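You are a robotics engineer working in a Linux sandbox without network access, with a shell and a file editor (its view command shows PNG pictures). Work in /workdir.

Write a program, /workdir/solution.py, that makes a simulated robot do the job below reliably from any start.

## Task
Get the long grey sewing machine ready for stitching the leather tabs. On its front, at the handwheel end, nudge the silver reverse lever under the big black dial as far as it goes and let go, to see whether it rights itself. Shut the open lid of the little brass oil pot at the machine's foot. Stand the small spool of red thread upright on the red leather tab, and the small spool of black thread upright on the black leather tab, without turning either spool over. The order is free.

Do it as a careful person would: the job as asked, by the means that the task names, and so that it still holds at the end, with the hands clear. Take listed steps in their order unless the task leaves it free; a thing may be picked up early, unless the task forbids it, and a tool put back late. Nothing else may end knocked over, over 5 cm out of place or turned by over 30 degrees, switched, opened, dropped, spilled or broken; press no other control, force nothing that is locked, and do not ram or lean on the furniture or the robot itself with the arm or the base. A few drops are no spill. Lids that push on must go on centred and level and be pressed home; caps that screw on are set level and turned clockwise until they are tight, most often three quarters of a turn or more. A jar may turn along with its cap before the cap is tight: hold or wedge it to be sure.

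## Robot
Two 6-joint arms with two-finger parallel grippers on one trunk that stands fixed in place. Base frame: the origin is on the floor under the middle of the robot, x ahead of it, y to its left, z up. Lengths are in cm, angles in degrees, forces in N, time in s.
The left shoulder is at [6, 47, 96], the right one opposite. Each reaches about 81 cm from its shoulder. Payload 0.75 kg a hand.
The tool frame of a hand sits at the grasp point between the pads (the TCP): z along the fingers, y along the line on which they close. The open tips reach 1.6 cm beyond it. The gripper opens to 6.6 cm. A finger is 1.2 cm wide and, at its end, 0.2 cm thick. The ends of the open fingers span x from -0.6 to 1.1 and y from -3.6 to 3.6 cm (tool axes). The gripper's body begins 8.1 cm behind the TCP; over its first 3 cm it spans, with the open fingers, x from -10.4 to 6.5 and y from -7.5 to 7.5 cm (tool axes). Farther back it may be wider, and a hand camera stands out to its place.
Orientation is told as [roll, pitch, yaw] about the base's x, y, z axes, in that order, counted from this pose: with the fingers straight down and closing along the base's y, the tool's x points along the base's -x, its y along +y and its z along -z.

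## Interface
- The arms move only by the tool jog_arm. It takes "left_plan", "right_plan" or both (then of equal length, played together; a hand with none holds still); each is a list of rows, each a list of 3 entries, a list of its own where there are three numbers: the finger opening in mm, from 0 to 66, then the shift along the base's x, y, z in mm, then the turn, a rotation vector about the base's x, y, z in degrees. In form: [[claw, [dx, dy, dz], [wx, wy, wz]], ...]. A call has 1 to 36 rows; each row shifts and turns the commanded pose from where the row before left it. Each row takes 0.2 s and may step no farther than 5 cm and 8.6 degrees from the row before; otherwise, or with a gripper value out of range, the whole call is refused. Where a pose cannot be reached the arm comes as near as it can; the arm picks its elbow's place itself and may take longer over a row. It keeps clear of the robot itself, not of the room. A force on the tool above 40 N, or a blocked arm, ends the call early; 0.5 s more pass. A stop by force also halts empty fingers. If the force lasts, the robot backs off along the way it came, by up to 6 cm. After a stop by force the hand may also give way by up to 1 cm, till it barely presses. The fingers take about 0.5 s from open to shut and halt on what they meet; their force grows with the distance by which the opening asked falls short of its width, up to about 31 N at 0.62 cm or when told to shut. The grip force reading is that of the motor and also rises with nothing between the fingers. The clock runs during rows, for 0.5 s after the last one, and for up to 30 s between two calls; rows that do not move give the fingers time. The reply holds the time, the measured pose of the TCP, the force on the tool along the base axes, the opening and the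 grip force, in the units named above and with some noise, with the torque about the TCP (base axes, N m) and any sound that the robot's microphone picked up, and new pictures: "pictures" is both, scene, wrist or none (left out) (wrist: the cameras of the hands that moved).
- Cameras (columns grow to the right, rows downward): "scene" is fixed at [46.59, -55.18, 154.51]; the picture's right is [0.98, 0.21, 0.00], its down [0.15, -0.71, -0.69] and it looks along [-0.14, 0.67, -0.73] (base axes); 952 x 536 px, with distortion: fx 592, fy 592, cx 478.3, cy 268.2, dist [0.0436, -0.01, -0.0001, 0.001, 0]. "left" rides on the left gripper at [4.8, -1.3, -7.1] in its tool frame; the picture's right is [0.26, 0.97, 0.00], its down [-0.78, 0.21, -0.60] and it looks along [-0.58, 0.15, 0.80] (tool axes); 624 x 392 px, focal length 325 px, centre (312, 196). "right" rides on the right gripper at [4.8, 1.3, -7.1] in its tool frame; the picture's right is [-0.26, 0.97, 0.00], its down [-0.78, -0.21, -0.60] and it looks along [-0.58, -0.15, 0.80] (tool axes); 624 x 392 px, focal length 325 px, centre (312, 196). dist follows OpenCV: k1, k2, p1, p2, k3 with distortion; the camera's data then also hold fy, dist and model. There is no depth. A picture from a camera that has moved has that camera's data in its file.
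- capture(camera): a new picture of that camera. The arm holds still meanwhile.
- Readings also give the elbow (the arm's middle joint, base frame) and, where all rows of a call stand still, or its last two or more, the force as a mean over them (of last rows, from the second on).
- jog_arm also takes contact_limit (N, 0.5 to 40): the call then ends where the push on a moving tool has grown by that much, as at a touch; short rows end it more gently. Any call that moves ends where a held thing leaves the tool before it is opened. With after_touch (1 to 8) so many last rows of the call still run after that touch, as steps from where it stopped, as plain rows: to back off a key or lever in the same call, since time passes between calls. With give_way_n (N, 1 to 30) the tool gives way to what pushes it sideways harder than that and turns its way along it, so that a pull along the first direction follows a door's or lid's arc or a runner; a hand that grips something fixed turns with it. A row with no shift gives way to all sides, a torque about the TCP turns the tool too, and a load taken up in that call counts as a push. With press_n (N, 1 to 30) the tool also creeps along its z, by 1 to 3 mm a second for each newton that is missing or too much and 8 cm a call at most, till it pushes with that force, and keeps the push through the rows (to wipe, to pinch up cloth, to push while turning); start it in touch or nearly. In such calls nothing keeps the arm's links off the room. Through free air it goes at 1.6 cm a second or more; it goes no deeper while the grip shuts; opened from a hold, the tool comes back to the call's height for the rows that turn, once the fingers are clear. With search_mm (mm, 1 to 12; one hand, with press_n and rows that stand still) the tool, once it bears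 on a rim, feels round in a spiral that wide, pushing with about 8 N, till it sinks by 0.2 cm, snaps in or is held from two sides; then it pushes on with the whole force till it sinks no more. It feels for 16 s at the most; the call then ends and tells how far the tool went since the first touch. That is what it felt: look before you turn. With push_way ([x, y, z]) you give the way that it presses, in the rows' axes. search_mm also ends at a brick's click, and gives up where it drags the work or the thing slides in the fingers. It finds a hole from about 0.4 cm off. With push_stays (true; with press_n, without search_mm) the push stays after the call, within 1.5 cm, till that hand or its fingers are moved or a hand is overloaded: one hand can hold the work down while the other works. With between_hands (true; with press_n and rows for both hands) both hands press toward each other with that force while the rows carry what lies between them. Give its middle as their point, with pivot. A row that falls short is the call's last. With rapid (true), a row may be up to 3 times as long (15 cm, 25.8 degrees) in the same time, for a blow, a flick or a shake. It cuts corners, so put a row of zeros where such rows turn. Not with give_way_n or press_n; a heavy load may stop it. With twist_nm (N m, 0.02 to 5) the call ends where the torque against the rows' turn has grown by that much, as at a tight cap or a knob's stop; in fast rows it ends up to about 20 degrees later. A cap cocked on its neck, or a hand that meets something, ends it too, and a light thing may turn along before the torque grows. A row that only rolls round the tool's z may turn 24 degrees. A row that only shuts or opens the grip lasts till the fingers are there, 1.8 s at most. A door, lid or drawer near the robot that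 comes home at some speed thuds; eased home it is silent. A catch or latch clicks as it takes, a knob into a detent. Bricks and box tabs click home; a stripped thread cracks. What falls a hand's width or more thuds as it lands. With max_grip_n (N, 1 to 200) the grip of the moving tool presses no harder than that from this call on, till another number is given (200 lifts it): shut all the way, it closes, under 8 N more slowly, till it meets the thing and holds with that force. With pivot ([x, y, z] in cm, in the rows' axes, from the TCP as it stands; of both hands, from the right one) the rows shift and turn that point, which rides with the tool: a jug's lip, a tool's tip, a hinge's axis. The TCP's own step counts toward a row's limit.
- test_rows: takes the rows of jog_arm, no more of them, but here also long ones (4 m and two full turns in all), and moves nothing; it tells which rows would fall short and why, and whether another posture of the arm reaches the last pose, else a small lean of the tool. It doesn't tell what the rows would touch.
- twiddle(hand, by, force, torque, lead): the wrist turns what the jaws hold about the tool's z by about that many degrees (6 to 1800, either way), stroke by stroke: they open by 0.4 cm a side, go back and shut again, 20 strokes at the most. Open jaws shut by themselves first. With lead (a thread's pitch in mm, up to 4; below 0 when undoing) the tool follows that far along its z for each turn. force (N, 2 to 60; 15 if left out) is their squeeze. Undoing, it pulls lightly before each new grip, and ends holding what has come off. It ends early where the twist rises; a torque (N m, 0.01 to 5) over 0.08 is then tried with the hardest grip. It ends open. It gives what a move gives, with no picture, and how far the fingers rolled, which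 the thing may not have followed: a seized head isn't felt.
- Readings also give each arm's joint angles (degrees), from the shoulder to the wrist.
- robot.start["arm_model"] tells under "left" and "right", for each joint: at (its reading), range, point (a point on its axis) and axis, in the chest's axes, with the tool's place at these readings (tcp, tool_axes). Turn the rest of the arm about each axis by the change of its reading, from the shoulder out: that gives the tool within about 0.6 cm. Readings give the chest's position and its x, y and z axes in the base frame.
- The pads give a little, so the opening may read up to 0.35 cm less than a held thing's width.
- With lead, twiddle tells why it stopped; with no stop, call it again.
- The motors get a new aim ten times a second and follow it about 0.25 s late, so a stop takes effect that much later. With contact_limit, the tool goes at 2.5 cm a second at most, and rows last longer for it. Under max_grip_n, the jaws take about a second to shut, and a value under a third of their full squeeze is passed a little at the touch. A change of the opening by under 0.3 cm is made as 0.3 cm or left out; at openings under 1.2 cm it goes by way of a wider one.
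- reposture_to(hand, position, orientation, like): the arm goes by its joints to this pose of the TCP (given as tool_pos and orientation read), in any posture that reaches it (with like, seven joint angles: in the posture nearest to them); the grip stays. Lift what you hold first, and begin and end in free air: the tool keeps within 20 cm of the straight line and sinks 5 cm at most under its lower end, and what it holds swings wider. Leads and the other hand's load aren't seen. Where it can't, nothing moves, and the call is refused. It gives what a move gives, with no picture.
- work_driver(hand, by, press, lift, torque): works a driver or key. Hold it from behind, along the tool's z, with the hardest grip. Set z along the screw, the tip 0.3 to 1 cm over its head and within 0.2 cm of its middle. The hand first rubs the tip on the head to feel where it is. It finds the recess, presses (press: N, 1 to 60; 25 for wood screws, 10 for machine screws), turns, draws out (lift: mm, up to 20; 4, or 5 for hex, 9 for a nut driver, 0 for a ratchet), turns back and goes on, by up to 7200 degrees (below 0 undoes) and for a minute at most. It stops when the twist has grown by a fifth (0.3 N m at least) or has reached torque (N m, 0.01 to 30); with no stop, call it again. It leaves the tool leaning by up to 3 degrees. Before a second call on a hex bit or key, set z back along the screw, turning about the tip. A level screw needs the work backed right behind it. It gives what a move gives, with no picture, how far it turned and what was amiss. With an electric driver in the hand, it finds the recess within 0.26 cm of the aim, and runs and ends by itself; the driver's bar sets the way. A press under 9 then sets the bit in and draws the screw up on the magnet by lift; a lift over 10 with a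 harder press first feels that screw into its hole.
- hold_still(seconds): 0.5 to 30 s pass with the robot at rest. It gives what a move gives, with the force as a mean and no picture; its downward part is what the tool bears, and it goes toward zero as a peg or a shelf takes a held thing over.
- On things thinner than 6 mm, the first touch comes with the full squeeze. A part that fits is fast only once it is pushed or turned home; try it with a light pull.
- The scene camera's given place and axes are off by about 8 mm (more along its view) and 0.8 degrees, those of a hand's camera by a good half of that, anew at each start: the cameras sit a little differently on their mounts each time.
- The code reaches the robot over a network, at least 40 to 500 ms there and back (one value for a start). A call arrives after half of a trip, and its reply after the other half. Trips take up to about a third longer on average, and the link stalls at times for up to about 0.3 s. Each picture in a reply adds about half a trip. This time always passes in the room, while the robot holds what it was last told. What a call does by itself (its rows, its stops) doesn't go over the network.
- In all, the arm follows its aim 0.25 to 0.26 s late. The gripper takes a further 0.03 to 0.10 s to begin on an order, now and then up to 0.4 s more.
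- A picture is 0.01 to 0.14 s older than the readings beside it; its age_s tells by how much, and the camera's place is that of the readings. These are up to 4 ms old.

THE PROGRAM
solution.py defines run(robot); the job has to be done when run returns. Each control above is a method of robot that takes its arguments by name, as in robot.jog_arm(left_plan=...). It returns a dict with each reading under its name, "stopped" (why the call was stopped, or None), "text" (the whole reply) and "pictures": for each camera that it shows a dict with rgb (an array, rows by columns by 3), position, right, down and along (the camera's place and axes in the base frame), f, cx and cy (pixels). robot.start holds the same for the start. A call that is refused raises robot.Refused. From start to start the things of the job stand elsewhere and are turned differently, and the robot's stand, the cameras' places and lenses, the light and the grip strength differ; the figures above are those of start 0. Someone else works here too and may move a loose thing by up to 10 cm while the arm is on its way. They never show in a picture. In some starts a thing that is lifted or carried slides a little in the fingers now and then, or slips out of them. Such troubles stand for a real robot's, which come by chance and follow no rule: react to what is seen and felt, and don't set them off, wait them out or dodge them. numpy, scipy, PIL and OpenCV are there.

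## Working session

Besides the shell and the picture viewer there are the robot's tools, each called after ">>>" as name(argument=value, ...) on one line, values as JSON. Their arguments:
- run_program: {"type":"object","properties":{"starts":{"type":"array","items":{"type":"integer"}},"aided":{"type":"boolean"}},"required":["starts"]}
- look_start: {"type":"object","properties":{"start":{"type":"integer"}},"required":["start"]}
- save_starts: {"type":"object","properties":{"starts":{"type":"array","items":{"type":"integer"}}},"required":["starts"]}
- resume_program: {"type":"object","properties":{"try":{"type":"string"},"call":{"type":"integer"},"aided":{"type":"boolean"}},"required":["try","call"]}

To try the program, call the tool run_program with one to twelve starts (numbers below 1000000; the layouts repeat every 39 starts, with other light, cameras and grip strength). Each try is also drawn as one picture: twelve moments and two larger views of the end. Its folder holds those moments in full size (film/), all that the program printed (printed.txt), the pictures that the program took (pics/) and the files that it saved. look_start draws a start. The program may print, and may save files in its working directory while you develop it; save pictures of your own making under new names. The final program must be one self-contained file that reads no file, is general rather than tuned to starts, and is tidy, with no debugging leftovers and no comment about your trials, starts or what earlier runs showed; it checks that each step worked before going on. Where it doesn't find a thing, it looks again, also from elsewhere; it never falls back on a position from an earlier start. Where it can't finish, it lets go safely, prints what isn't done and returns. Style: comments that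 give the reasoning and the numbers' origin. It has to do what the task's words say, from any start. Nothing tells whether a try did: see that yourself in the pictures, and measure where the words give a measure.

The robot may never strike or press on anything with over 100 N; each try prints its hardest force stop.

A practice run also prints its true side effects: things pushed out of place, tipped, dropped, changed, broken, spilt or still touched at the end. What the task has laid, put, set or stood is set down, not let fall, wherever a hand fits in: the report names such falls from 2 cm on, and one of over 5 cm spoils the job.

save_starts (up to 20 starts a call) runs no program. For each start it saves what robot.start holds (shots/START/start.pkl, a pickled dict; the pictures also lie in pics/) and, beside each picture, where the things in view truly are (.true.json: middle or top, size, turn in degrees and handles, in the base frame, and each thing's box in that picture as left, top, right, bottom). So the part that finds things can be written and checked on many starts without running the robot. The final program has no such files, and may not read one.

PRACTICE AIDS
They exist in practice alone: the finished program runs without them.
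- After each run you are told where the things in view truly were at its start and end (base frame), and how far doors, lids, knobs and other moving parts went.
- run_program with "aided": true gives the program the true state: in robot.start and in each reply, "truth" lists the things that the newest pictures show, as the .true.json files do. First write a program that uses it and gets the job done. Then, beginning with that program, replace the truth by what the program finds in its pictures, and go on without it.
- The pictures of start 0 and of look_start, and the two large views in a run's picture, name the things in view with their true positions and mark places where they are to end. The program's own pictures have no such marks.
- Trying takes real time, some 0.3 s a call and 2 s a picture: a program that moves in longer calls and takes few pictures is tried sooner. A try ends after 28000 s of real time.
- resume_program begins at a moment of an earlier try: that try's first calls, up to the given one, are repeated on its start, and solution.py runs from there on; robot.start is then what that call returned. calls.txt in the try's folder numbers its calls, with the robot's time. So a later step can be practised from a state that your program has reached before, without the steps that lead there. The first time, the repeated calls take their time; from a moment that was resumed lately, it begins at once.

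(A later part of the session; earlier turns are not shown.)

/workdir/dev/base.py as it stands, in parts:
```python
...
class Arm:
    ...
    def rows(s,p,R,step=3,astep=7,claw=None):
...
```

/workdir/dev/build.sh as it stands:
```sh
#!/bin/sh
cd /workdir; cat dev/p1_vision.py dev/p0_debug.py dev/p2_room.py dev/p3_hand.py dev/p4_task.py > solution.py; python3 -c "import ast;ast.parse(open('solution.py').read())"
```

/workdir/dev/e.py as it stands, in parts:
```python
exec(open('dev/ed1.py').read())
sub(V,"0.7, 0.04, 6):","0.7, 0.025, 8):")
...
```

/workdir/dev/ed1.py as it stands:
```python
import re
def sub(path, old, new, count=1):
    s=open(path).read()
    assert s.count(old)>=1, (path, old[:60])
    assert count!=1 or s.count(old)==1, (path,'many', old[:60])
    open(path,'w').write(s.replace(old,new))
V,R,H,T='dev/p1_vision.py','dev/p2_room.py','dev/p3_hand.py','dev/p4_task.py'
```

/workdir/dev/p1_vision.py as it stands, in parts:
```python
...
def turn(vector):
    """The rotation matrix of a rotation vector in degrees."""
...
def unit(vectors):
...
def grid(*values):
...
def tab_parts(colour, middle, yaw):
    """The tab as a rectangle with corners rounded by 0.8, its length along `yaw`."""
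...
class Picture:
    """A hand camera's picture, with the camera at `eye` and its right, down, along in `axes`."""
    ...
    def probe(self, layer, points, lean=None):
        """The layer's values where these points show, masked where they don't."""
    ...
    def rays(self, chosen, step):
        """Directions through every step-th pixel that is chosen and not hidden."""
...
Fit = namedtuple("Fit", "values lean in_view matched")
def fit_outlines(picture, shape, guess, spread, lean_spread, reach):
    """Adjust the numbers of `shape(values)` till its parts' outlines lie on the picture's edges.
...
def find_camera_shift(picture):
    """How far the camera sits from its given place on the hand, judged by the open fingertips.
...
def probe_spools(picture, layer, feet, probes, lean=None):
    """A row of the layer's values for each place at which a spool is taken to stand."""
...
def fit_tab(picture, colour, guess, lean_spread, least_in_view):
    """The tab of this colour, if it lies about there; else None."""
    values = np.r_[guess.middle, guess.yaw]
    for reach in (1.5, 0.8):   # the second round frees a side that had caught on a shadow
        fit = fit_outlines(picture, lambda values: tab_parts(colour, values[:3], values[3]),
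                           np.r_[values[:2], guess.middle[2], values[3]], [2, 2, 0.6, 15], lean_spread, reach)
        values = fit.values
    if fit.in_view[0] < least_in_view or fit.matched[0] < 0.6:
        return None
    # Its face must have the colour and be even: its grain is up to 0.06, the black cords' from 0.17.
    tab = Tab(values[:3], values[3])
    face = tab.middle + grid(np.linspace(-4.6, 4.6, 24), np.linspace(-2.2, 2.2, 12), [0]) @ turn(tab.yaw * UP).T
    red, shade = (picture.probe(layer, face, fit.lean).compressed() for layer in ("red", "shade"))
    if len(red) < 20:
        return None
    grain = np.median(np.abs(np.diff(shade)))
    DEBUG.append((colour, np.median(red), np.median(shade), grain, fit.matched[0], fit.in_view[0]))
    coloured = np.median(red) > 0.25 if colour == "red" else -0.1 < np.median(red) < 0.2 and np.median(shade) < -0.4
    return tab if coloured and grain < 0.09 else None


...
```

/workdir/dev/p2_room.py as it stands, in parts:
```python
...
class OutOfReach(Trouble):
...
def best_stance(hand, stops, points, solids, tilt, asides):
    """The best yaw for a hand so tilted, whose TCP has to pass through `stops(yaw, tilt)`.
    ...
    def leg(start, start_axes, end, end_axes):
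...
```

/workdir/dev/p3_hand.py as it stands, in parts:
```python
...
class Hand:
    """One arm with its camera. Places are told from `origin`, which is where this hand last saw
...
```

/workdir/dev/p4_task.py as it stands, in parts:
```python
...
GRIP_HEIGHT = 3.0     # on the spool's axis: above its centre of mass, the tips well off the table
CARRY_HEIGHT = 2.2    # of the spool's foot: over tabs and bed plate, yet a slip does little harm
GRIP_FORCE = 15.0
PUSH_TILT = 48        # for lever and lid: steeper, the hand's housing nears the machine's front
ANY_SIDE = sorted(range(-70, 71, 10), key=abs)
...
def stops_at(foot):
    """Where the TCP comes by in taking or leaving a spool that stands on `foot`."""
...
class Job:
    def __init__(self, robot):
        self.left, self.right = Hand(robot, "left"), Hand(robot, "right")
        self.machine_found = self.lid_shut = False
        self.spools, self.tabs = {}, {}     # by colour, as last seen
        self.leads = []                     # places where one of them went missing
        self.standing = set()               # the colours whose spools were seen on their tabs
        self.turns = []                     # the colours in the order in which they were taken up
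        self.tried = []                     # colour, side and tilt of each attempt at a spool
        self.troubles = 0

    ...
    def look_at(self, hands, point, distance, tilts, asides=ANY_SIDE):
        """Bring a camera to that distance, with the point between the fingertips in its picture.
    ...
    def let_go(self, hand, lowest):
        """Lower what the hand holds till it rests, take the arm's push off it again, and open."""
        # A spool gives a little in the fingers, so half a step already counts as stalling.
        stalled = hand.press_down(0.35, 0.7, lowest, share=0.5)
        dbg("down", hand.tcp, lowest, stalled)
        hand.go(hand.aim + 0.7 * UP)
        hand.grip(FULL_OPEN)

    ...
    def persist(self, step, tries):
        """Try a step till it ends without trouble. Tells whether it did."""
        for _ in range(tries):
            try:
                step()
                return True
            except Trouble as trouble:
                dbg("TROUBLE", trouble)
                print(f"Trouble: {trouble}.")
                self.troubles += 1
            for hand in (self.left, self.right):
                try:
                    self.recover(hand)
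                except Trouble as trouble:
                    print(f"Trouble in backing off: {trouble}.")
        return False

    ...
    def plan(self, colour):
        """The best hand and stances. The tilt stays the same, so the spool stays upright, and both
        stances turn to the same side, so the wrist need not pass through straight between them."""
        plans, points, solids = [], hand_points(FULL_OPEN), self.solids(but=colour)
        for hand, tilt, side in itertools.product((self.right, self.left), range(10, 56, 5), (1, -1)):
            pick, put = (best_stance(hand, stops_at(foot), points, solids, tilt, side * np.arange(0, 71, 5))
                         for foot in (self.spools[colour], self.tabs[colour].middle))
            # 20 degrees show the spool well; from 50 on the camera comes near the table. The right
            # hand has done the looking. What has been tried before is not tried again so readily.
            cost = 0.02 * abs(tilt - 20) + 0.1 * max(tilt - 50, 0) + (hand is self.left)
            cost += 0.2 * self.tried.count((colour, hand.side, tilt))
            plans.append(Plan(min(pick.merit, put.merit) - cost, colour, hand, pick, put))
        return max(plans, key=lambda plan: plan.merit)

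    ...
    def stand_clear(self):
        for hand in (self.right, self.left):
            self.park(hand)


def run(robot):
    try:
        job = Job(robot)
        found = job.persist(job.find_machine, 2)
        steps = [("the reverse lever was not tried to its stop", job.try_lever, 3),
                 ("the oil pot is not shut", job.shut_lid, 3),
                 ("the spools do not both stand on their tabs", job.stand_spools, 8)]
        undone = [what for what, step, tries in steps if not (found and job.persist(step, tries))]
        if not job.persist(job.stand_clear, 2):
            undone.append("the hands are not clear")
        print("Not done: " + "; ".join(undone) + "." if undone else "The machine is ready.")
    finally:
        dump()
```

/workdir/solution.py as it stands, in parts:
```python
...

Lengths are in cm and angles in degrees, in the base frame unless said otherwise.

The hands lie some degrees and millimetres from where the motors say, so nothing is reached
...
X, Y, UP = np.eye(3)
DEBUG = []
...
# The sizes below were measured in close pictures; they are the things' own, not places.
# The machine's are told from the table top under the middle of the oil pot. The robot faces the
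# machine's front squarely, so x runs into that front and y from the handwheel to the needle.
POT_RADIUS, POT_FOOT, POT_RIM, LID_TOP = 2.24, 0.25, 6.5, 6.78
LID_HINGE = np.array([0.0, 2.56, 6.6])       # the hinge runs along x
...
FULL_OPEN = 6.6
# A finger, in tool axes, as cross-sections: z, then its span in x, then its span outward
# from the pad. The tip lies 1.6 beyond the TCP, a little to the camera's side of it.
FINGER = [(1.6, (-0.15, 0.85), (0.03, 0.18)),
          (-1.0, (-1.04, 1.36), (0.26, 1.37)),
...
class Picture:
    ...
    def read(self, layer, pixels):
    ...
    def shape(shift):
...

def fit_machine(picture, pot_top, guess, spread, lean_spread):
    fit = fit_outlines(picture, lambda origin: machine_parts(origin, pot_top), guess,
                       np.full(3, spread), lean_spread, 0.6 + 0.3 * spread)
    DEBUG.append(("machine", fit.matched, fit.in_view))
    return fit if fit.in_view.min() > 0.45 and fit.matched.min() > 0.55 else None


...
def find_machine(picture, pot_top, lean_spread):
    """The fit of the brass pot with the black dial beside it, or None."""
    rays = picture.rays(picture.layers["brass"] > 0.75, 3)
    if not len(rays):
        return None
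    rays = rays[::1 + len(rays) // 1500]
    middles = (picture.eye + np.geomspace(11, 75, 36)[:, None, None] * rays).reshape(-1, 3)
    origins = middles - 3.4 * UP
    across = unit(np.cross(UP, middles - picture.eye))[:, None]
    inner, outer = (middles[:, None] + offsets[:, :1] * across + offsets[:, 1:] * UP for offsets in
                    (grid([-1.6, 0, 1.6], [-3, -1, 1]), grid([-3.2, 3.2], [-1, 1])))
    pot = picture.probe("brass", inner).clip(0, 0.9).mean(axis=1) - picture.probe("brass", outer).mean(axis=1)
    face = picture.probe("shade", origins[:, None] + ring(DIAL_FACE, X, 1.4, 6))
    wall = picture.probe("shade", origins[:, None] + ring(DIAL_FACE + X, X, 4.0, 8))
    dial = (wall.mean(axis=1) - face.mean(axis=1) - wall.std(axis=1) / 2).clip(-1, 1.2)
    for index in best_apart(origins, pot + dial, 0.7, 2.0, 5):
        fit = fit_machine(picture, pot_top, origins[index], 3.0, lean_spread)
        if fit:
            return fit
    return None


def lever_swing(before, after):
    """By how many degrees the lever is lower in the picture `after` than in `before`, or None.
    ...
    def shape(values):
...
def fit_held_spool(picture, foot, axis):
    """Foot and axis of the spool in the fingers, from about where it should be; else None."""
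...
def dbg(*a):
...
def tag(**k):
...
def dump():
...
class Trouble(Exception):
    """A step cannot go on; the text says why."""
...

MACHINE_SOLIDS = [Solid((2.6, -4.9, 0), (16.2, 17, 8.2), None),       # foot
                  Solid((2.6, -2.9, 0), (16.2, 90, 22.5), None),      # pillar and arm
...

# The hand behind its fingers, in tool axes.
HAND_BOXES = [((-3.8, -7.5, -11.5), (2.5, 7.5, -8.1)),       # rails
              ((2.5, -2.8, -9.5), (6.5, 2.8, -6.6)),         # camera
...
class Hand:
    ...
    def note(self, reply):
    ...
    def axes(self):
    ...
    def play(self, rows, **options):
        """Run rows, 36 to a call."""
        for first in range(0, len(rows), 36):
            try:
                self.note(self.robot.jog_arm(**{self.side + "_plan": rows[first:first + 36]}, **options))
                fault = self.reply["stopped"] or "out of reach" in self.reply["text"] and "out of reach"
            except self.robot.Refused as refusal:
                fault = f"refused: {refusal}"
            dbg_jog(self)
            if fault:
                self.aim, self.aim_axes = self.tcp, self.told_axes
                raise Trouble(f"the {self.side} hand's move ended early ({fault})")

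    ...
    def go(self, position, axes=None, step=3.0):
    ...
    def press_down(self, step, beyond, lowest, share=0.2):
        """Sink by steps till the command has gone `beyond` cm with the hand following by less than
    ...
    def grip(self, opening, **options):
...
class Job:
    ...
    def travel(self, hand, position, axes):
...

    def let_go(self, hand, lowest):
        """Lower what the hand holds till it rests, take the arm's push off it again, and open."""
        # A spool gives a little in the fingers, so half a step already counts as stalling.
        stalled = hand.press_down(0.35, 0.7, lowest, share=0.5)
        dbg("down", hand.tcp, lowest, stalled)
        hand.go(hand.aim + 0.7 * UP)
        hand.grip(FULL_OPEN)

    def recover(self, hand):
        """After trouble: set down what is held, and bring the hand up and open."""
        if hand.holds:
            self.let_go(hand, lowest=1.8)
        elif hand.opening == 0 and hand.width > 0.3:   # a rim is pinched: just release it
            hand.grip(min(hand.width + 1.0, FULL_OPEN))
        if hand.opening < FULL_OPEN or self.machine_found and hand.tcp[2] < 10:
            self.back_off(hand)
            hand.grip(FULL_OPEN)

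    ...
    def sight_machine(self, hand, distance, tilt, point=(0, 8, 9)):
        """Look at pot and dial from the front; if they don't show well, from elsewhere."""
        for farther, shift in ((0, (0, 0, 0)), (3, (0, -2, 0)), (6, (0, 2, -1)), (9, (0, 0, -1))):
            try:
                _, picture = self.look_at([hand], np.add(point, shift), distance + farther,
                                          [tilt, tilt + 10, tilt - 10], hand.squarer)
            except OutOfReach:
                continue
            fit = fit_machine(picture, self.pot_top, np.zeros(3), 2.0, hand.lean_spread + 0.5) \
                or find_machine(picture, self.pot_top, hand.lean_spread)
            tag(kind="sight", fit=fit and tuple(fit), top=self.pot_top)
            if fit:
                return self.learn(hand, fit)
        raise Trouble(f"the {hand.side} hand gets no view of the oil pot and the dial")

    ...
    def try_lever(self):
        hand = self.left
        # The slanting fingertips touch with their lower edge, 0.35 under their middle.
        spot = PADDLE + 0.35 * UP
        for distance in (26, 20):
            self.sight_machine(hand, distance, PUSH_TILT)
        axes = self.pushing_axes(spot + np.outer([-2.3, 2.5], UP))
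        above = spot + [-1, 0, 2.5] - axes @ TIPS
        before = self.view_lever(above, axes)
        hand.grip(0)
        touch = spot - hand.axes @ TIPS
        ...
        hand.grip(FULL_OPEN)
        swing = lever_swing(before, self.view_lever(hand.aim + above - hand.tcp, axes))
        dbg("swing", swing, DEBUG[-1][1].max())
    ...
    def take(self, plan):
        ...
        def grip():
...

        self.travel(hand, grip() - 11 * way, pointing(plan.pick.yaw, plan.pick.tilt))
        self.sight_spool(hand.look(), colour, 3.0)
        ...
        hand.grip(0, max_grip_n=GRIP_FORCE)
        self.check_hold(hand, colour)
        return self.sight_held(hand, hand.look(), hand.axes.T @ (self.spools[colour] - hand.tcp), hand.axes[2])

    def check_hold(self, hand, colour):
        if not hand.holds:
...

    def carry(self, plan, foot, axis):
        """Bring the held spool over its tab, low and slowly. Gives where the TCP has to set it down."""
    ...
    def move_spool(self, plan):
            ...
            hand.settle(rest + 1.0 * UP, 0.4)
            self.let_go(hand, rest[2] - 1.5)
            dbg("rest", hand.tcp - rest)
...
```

```bash
cd /workdir && python3 - <<'EOF'
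exec(open('dev/ed1.py').read())
sub(V,'''Lengths are in cm and angles in degrees, in the base frame unless said otherwise.
''','''Lengths are in cm and angles in degrees, along the base's axes. Once the machine is found, places
are told from the table top under the middle of its oil pot; until then from the base's origin.
''')
sub(V,'''# The machine's are told from the table top under the middle of the oil pot. The robot faces the
# machine's front squarely, so x runs into that front and y from the handwheel to the needle.
''','''# The robot faces the machine squarely, so x runs into its front and y from handwheel to needle.
''')
sub(T,'''CARRY_HEIGHT = 2.2    # of the spool's foot: over tabs and bed plate, yet a slip does little harm
GRIP_FORCE = 15.0
''','''CARRY_HEIGHT = 2.2    # of the spool's foot: 0.6 for a tab, 1 for the arm's sag, and some to spare
GRIP_FORCE = 15.0     # N, half the full squeeze: ample for a spool, and easy on its thread
''')
sub(H,'''                self.note(self.robot.jog_arm(**{self.side + "_plan": rows[first:first + 36]}, **options))
                fault = self.reply["stopped"] or "out of reach" in self.reply["text"] and "out of reach"
''','''                self.note(self.robot.jog_arm(**{self.side + "_plan": rows[first:first + 36]}, **options))
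                fault = "out of reach" if "out of reach" in self.reply["text"] else self.reply["stopped"]
''')
sub(T,'''        stalled = hand.press_down(0.35, 0.7, lowest, share=0.5)
        dbg("down", hand.tcp, lowest, stalled)
''','''        hand.press_down(0.35, 0.7, lowest, share=0.5)
        dbg("down", hand.tcp, lowest)
''')
s=open(T).read()
s=s[:s.index("def run(robot):")]+'''def run(robot):
    job, undone = Job(robot), []
    found = job.persist(job.find_machine, 2)
    # The machine comes first: with its lid down, the hand has more room for spools near the pot.
    if not (found and job.persist(job.try_lever, 3)):
        undone.append("the reverse lever was not tried to its stop")
    if not (found and job.persist(job.shut_lid, 3)):
        undone.append("the oil pot is not shut")
    if not (found and job.persist(job.stand_spools, 8)):
        undone += [f"the {colour} spool was not seen standing on its tab"
                   for colour in COLOURS if colour not in job.standing]
    if not job.persist(job.stand_clear, 2):
        undone.append("the hands are not clear")
    print("Not done: " + "; ".join(undone) + "." if undone else "The machine is ready.")
'''
open(T,'w').write(s)
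EOF
cat > dev/p5_debug.py <<'EOF'


_run = run
def run(robot):
    try:
        _run(robot)
    finally:
        dump()
EOF
sed -i 's#dev/p4_task.py >#dev/p4_task.py dev/p5_debug.py >#' dev/build.sh
cat > dev/final.py <<'EOF'
"""Write solution.py without the practice hooks."""
import re, ast
text = ''.join(open(f'/workdir/dev/{n}.py').read() for n in ('p1_vision', 'p2_room', 'p3_hand', 'p4_task'))
lines = [l for l in text.split('\n') if not re.match(r'\s*(dbg|dbg_jog|tag)\(', l) and 'DEBUG' not in l]
text = '\n'.join(lines)
ast.parse(text)
open('/workdir/solution.py', 'w').write(text)
EOF
python3 dev/final.py; wc -l solution.py; python3 -m pyflakes solution.py 2>&1 | head; grep -n -i -E 'dbg|debug|truth|pickle|open\(|tag\(|LOG' solution.py; awk 'length>110' solution.py | wc -l; awk 'length>100' solution.py | wc -l
python3 - <<'EOF'
import ast,re
s=open('/workdir/solution.py').read();t=ast.parse(s)
names=set()
for n in ast.walk(t):
    if isinstance(n,(ast.FunctionDef,ast.ClassDef)): names.add(n.name)
    if isinstance(n,ast.Name) and isinstance(n.ctx,ast.Store): names.add(n.id)
    if isinstance(n,ast.Attribute) and isinstance(n.ctx,ast.Store): names.add(n.attr)
    if isinstance(n,ast.arg): names.add(n.arg)
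loads={n.id for n in ast.walk(t) if isinstance(n,ast.Name) and isinstance(n.ctx,ast.Load)}|{n.attr for n in ast.walk(t) if isinstance(n,ast.Attribute) and isinstance(n.ctx,ast.Load)}
print('never read:',names-loads)
for f in ast.walk(t):
    if isinstance(f,ast.FunctionDef):
        st={n.id for n in ast.walk(f) if isinstance(n,ast.Name) and isinstance(n.ctx,ast.Store)}|{a.arg for a in f.args.args}
        ld={n.id for n in ast.walk(f) if isinstance(n,ast.Name) and isinstance(n.ctx,ast.Load)}
        if st-ld-{'_'}: print(f.name,st-ld-{'_'})
EOF
```

```text
1226 solution.py
python3.13: No module named pyflakes
141:        red, green, blue = np.moveaxis(np.log(rgb + 0.06), 2, 0)   # 0.06 damps grain in the dark
8
53
never read: {'run', '_', '__init__'}
let_go {'self'}
check_hold {'self'}
sight_held {'self'}
```

```bash
cd /workdir && python3 - <<'EOF'
exec(open('dev/ed1.py').read())
s=open(T).read()
def cut(s,a,b):
    i=s.index(a);j=s.index(b,i);return s[:i]+s[j:]
s=cut(s,"    def let_go(self","    def recover(self")
s=cut(s,"    def check_hold(self","    def carry(self")
s=s.replace("self.let_go(hand, lowest=1.8)","hand.let_go(lowest=1.8)   # any lower, the fingertips are on the table")
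s=s.replace("self.let_go(hand, rest[2] - 1.5)","hand.let_go(lowest=rest[2] - 1.5)")
s=s.replace("self.check_hold(hand, colour)","hand.check_hold()")
s=s.replace("self.sight_held(hand, ","hand.sight_held(")
open(T,'w').write(s)
open(H,'a').write('''
    def check_hold(self):
        if not self.holds:
            raise Trouble(f"the spool is not in the {self.side} hand's fingers")

    def sight_held(self, picture, foot, axis):
        """How the spool sits in the fingers now, or, failing that, how it sat; in tool axes."""
        seen = fit_held_spool(picture, self.tcp + self.axes @ foot, self.axes @ axis)
        tag(kind="held", foot=seen and seen[0], axis=seen and seen[1])
        dbg("held", foot, seen and self.axes.T @ (seen[0] - self.tcp), seen and np.degrees(seen[1][:2]), DEBUG[-1][1])
        return (self.axes.T @ (seen[0] - self.tcp), self.axes.T @ seen[1]) if seen else (foot, axis)

    def let_go(self, lowest):
        """Lower what the hand holds till it rests, take the arm's push off it again, and open."""
        # A spool gives a little in the fingers, so half a step already counts as stalling.
        self.press_down(0.35, 0.7, lowest, share=0.5)
        dbg("down", self.tcp, lowest)
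        self.go(self.aim + 0.7 * UP)
        self.grip(FULL_OPEN)
''')
EOF
python3 dev/final.py; awk 'length>105{print FNR": "$0}' solution.py
```

```text
270:     matched = [good[owner == number].sum() / max((owner == number).sum(), 1) for number in range(len(parts))]
334:     pot = picture.probe("brass", inner).clip(0, 0.9).mean(axis=1) - picture.probe("brass", outer).mean(axis=1)
351:     likeness = np.ma.filled([np.ma.corrcoef(pattern, seen)[0, 1] for seen in after.probe("light", swung)], 0)
392:     gains = ((1.2, foot.mean(axis=1) - thread), (0.4, top - bore[:, 0]), (0.25, beside.min(axis=1) - thread))
402:         return np.ma.filled(np.ma.median(probe_spools(picture, layer, fit.values[None], probes, fit.lean)), np.nan)
429:     sides = np.vstack([picture.eye + rays * (level - picture.eye[2]) / rays[:, 2:] for level in (1, 2, 3)])
447:                            np.r_[values[:2], guess.middle[2], values[3]], [2, 2, 0.6, 15], lean_spread, reach)
453:     face = tab.middle + grid(np.linspace(-4.6, 4.6, 24), np.linspace(-2.2, 2.2, 12), [0]) @ turn(tab.yaw * UP).T
458:     coloured = np.median(red) > 0.25 if colour == "red" else -0.1 < np.median(red) < 0.2 and np.median(shade) < -0.4
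467:     steep = unit(middles - picture.eye)[:, 2] < -0.5   # seen flatter, a tab is a strip like any dark edge
475:     outer = np.vstack([grid([-4.5, -1.5, 1.5, 4.5], [-3.9, 3.9], [0]), grid([-6.4, 6.4], [-2, 0, 2], [0])])
630:         path, turned = map(np.concatenate, zip(leg(hand.tcp, hand.axes, *corner), leg(*corner, position, axes)))
695:             shift, match = find_camera_shift(Picture(dict(data, rgb=self.palest), given_eye, view, np.zeros(3)))
1040:                 hand, picture = self.look_at([self.right, self.left], np.r_[point, 3], 32, self.varied([10, 18, 26]))
1053:         """The spool's foot in this picture; it is trouble if that is not within `leeway` of its place."""
1078:         _, picture = self.look_at([self.right, self.left], before.middle + 3 * UP, 22, self.varied([10, 20, 30]))
1104:             pick, put = (best_stance(hand, stops_at(foot), points, solids, tilt, side * np.arange(0, 71, 5))
1116:             hand, picture = self.look_at([plan.hand], self.spools[plan.colour] + [0, 2, 3], 24, [25, 35, 45])
```

```bash
cd /workdir && python3 - <<'EOF'
exec(open('dev/ed1.py').read())
sub(V,'''    matched = [good[owner == number].sum() / max((owner == number).sum(), 1) for number in range(len(parts))]
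    return Fit(state[3:], state[:3], in_view, np.array(matched))
''','''    hits, samples = (np.bincount(chosen, minlength=len(parts)) for chosen in (owner[good], owner))
    return Fit(state[3:], state[:3], in_view, hits / np.maximum(samples, 1))
''')
sub(V,'''    pot = picture.probe("brass", inner).clip(0, 0.9).mean(axis=1) - picture.probe("brass", outer).mean(axis=1)
''','''    pot = (picture.probe("brass", inner).clip(0, 0.9).mean(axis=1)
           - picture.probe("brass", outer).mean(axis=1))
''')
sub(V,'''    likeness = np.ma.filled([np.ma.corrcoef(pattern, seen)[0, 1] for seen in after.probe("light", swung)], 0)
''','''    likeness = np.ma.filled([np.ma.corrcoef(pattern, seen)[0, 1]
                             for seen in after.probe("light", swung)], 0)
''')
sub(V,'''    gains = ((1.2, foot.mean(axis=1) - thread), (0.4, top - bore[:, 0]), (0.25, beside.min(axis=1) - thread))
''','''    gains = ((1.2, foot.mean(axis=1) - thread), (0.4, top - bore[:, 0]),
             (0.25, beside.min(axis=1) - thread))
''')
sub(V,'''        return np.ma.filled(np.ma.median(probe_spools(picture, layer, fit.values[None], probes, fit.lean)), np.nan)
''','''        values = probe_spools(picture, layer, fit.values[None], probes, fit.lean)
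        return np.ma.filled(np.ma.median(values), np.nan)
''')
sub(V,'''    sides = np.vstack([picture.eye + rays * (level - picture.eye[2]) / rays[:, 2:] for level in (1, 2, 3)])
''','''    sides = np.vstack([picture.eye + rays * (level - picture.eye[2]) / rays[:, 2:]
                       for level in (1, 2, 3)])
''')
sub(V,'''        fit = fit_outlines(picture, lambda values: tab_parts(colour, values[:3], values[3]),
                           np.r_[values[:2], guess.middle[2], values[3]], [2, 2, 0.6, 15], lean_spread, reach)
''','''        fit = fit_outlines(picture, lambda values: tab_parts(colour, values[:3], values[3]),
                           np.r_[values[:2], guess.middle[2], values[3]], [2, 2, 0.6, 15],
                           lean_spread, reach)
''')
sub(V,'''    face = tab.middle + grid(np.linspace(-4.6, 4.6, 24), np.linspace(-2.2, 2.2, 12), [0]) @ turn(tab.yaw * UP).T
''','''    face = grid(np.linspace(-4.6, 4.6, 24), np.linspace(-2.2, 2.2, 12), [0])
    face = tab.middle + face @ turn(tab.yaw * UP).T
''')
sub(V,'''    coloured = np.median(red) > 0.25 if colour == "red" else -0.1 < np.median(red) < 0.2 and np.median(shade) < -0.4
    return tab if coloured and grain < 0.09 else None
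''','''    red, shade = np.median(red), np.median(shade)
    coloured = red > 0.25 if colour == "red" else -0.1 < red < 0.2 and shade < -0.4
    return tab if coloured and grain < 0.09 else None
''')
sub(V,'''    steep = unit(middles - picture.eye)[:, 2] < -0.5   # seen flatter, a tab is a strip like any dark edge
''','''    # Seen flatter than 30 degrees, a tab is a strip like any dark edge.
    steep = unit(middles - picture.eye)[:, 2] < -0.5
''')
sub(V,'''    outer = np.vstack([grid([-4.5, -1.5, 1.5, 4.5], [-3.9, 3.9], [0]), grid([-6.4, 6.4], [-2, 0, 2], [0])])
''','''    outer = np.vstack([grid([-4.5, -1.5, 1.5, 4.5], [-3.9, 3.9], [0]),
                       grid([-6.4, 6.4], [-2, 0, 2], [0])])
''')
sub(R,'''        path, turned = map(np.concatenate, zip(leg(hand.tcp, hand.axes, *corner), leg(*corner, position, axes)))
''','''        legs = leg(hand.tcp, hand.axes, *corner), leg(*corner, position, axes)
        path, turned = map(np.concatenate, zip(*legs))
''')
sub(H,'''            shift, match = find_camera_shift(Picture(dict(data, rgb=self.palest), given_eye, view, np.zeros(3)))
''','''            in_tool_axes = Picture(dict(data, rgb=self.palest), given_eye, view, np.zeros(3))
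            shift, match = find_camera_shift(in_tool_axes)
''')
sub(T,'''        self.left, self.right = Hand(robot, "left"), Hand(robot, "right")
''','''        self.left, self.right = Hand(robot, "left"), Hand(robot, "right")
        self.hands = self.right, self.left  # the right one first: it is at the handwheel end
''')
sub(T,'self.look_at([self.right, self.left], np.r_[point, 3]','self.look_at(self.hands, np.r_[point, 3]')
sub(T,'self.look_at([self.right, self.left], before.middle','self.look_at(self.hands, before.middle')
sub(T,'itertools.product((self.right, self.left), range','itertools.product(self.hands, range')
sub(T,'for hand in (self.right, self.left):','for hand in self.hands:')
sub(T,'for hand in (self.left, self.right):','for hand in self.hands:')
sub(T,'''"""The spool's foot in this picture; it is trouble if that is not within `leeway` of its place."""''','''"""The spool's foot in this picture; it is trouble if that is over `leeway` from its place."""''')
sub(T,'''            pick, put = (best_stance(hand, stops_at(foot), points, solids, tilt, side * np.arange(0, 71, 5))
''','''            asides = side * np.arange(0, 71, 5)
            pick, put = (best_stance(hand, stops_at(foot), points, solids, tilt, asides)
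''')
sub(T,'''            hand, picture = self.look_at([plan.hand], self.spools[plan.colour] + [0, 2, 3], 24, [25, 35, 45])
''','''            toward_pot = self.spools[plan.colour] + [0, 2, 3]
            hand, picture = self.look_at([plan.hand], toward_pot, 24, [25, 35, 45])
''')
EOF
sh dev/build.sh; OMP_NUM_THREADS=1 timeout 560 python3 dev/ev.py '01[23]*'
```

```text
323; spool black MISS=2; spool black ok=197; spool red MISS=1; spool red ok=172; tab black MISS=1; tab black ok=85; tab red ok=94
spool black MISS 013_start39 102 
spool black MISS 013_start39 107 
tab black MISS 013_start57 123 
spool red MISS 013_start80 49 
```

```bash
cd /workdir && python3 - <<'EOF'
exec(open('dev/ed1.py').read())
sub(V,'''# from the pad. The tip lies 1.6 beyond the TCP, a little to the camera's side of it.
''','''# from the pad. The tip lies 1.6 beyond the TCP, a little to the camera's side of it; the rest
# is as the hand's camera shows it.
''')
sub(V,'''def fit_machine(picture, pot_top, guess, spread, lean_spread):
''','''def fit_machine(picture, pot_top, guess, spread, lean_spread):
    """The fit of the machine's origin, or None. About half of both the pot's and the dial's
    outline has to show, and over half of that to match; the lid and glints take the rest."""
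''')
sub(V,'''    rays = picture.rays(picture.layers["brass"] > 0.75, 3)
''','''    # Any brass pixel may be the pot's middle, at any distance from the fingertips to past the
    # arm's reach. Probes lie well within and without the pot's and the dial's radius.
    rays = picture.rays(picture.layers["brass"] > 0.75, 3)
''')
sub(R,'''MACHINE_SOLIDS = [Solid''','''# The machine's bulk, measured in pictures like its fittings.
MACHINE_SOLIDS = [Solid''')
sub(R,'''# The hand behind its fingers, in tool axes.
''','''# The hand behind its fingers, in tool axes: the gripper's given spans, cut to its visible shape.
''')
sub(T,'''        """Look at pot and dial from the front; if they don't show well, from elsewhere."""
''','''        """Look at a point between pot and dial; if they don't show well, from elsewhere."""
''')
sub(T,'''        for distance in (26, 20):
            self.sight_machine''','''        for distance in (26, 20):   # the first look makes it safe to come as near as the second
            self.sight_machine''')
sub(T,'''        self.travel(hand, grip() - 11 * way''','''        # Each stage halves the distance, and with it what the hand's lean makes of the spool's
        # place. The open fingers leave 1.9 on either side, so a change of up to 1.5 is harmless.
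        self.travel(hand, grip() - 11 * way''')
sub(T,'''        swing = lever_swing(before''','''        # The lever's stroke is some 22 degrees; a third of that is well over what the match errs by.
        swing = lever_swing(before''')
EOF
python3 dev/final.py; sed -n '/^class Job/,/^    # ----- Keeping/p' solution.py | sed -n '108,200p'
```

```text
                self.machine_found = True
                return
        raise Trouble("the oil pot and the dial were not found")

    def sight_machine(self, hand, distance, tilt, point=(0, 8, 9)):
        """Look at a point between pot and dial; if they don't show well, from elsewhere."""
        for farther, shift in ((0, (0, 0, 0)), (3, (0, -2, 0)), (6, (0, 2, -1)), (9, (0, 0, -1))):
            try:
                _, picture = self.look_at([hand], np.add(point, shift), distance + farther,
                                          [tilt, tilt + 10, tilt - 10], hand.squarer)
            except OutOfReach:
                continue
            fit = fit_machine(picture, self.pot_top, np.zeros(3), 2.0, hand.lean_spread + 0.5) \
                or find_machine(picture, self.pot_top, hand.lean_spread)
            if fit:
                return self.learn(hand, fit)
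        raise Trouble(f"the {hand.side} hand gets no view of the oil pot and the dial")

    def pushing_axes(self, tips):
        """The left hand's axes for bringing its shut fingertips to these places on the machine.
        A flatter hand reaches farther, but brings its camera nearer the table."""
        points = hand_points(0)
        stances = [best_stance(self.left, lambda *angles: tips - pointing(*angles) @ TIPS,
                               points[points[:, 2] < -2], MACHINE_SOLIDS, tilt, self.left.squarer)
                   for tilt in (PUSH_TILT, PUSH_TILT + 6, PUSH_TILT + 12)]
        stance = max(stances, key=lambda stance: min(stance.merit, 2.5) - 0.03 * stance.tilt)
        if stance.room < 0.5:
            raise OutOfReach("the left hand has no room to push")
        return pointing(stance.yaw, stance.tilt)

    def view_lever(self, position, axes):
        """A picture from right above the paddle, with the machine placed anew by its dial."""
        hand = self.left
        hand.go(position, axes, step=1.5)
        fit = fit_dial(hand.look())
        return self.learn(hand, fit) if fit else hand.picture()

    def try_lever(self):
        hand = self.left
        # The slanting fingertips touch with their lower edge, 0.35 under their middle.
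        spot = PADDLE + 0.35 * UP
        for distance in (26, 20):   # the first look makes it safe to come as near as the second
            self.sight_machine(hand, distance, PUSH_TILT)
        axes = self.pushing_axes(spot + np.outer([-2.3, 2.5], UP))
        above = spot + [-1, 0, 2.5] - axes @ TIPS
        before = self.view_lever(above, axes)
        hand.grip(0)
        touch = spot - hand.axes @ TIPS
        hand.settle(touch + 0.9 * UP, 0.3)
        # The paddle sinks by 2.2. A hand that stalls in the first half of that has met a stiff
        # spring and presses on; one that sinks by half as much again has slipped off.
        stalled = hand.press_down(0.5, 1.0, touch[2] - 3.3)
        if stalled and hand.tcp[2] > touch[2] - 1.3:
            stalled = hand.press_down(0.5, 2.0, touch[2] - 3.3)
        if not stalled or hand.tcp[2] > touch[2] - 1.3:
            raise Trouble("the lever was not felt to reach its stop")
        hand.go(above + 1.5 * UP, step=0.7)
        hand.grip(FULL_OPEN)
        # The lever's stroke is some 22 degrees; a third of that is well over what the match errs by.
        swing = lever_swing(before, self.view_lever(hand.aim + above - hand.tcp, axes))
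        print("The reverse lever went to its stop and was let go;",
              "the picture does not tell whether it righted itself." if swing is None else
              "it righted itself." if swing < 7 else f"it stayed {swing} degrees down.")

    def check_lid(self):
        self.lid_shut = lid_looks_shut(self.sight_machine(self.left, 27, 35, point=(0, 5.5, 8.5)))
        return self.lid_shut

    def push_lid(self):
        hand = self.left
        # The lid reaches 5.9 from its hinge; the fingertips push it at 4, a little on the near side.
        angles = np.radians([120, 100, 85, 70, 55, 40, 30])
        arc = LID_HINGE + np.c_[np.full(len(angles), -0.4), -4 * np.cos(angles), 4 * np.sin(angles)]
        behind = np.array([-0.4, 6.3, 10.3])   # in the gap between the open lid and the dial
        self.sight_machine(hand, 20, PUSH_TILT)
        axes = self.pushing_axes(np.vstack([behind, arc, arc[-1] - 1.5 * UP]))
        hand.grip(0)
        hand.go(behind + [-3.5, 0, 1] - axes @ TIPS, axes, step=1.5)
        tips = hand.axes @ TIPS
        hand.settle(behind - tips, 0.35)
        lag = (hand.aim - hand.tcp) * X - 0.3 * Y
        hand.play([row for point in arc for row in hand.rows_to(point - tips + lag, step=0.5)])
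        hand.press_down(0.5, 1.0, LID_TOP - 0.8 - tips[2])
        if hand.tips[2] > LID_TOP + 0.8:   # it may be a stiff hinge rather than the pot's rim
            hand.press_down(0.5, 1.5, LID_TOP - 0.8 - tips[2])
        self.lid_shut = hand.tips[2] < LID_TOP + 1.5   # as felt; the picture has the last word
        self.back_off(hand)
        hand.grip(FULL_OPEN)

    def shut_lid(self):
        if not self.check_lid():
            self.push_lid()
            if not self.check_lid():
```

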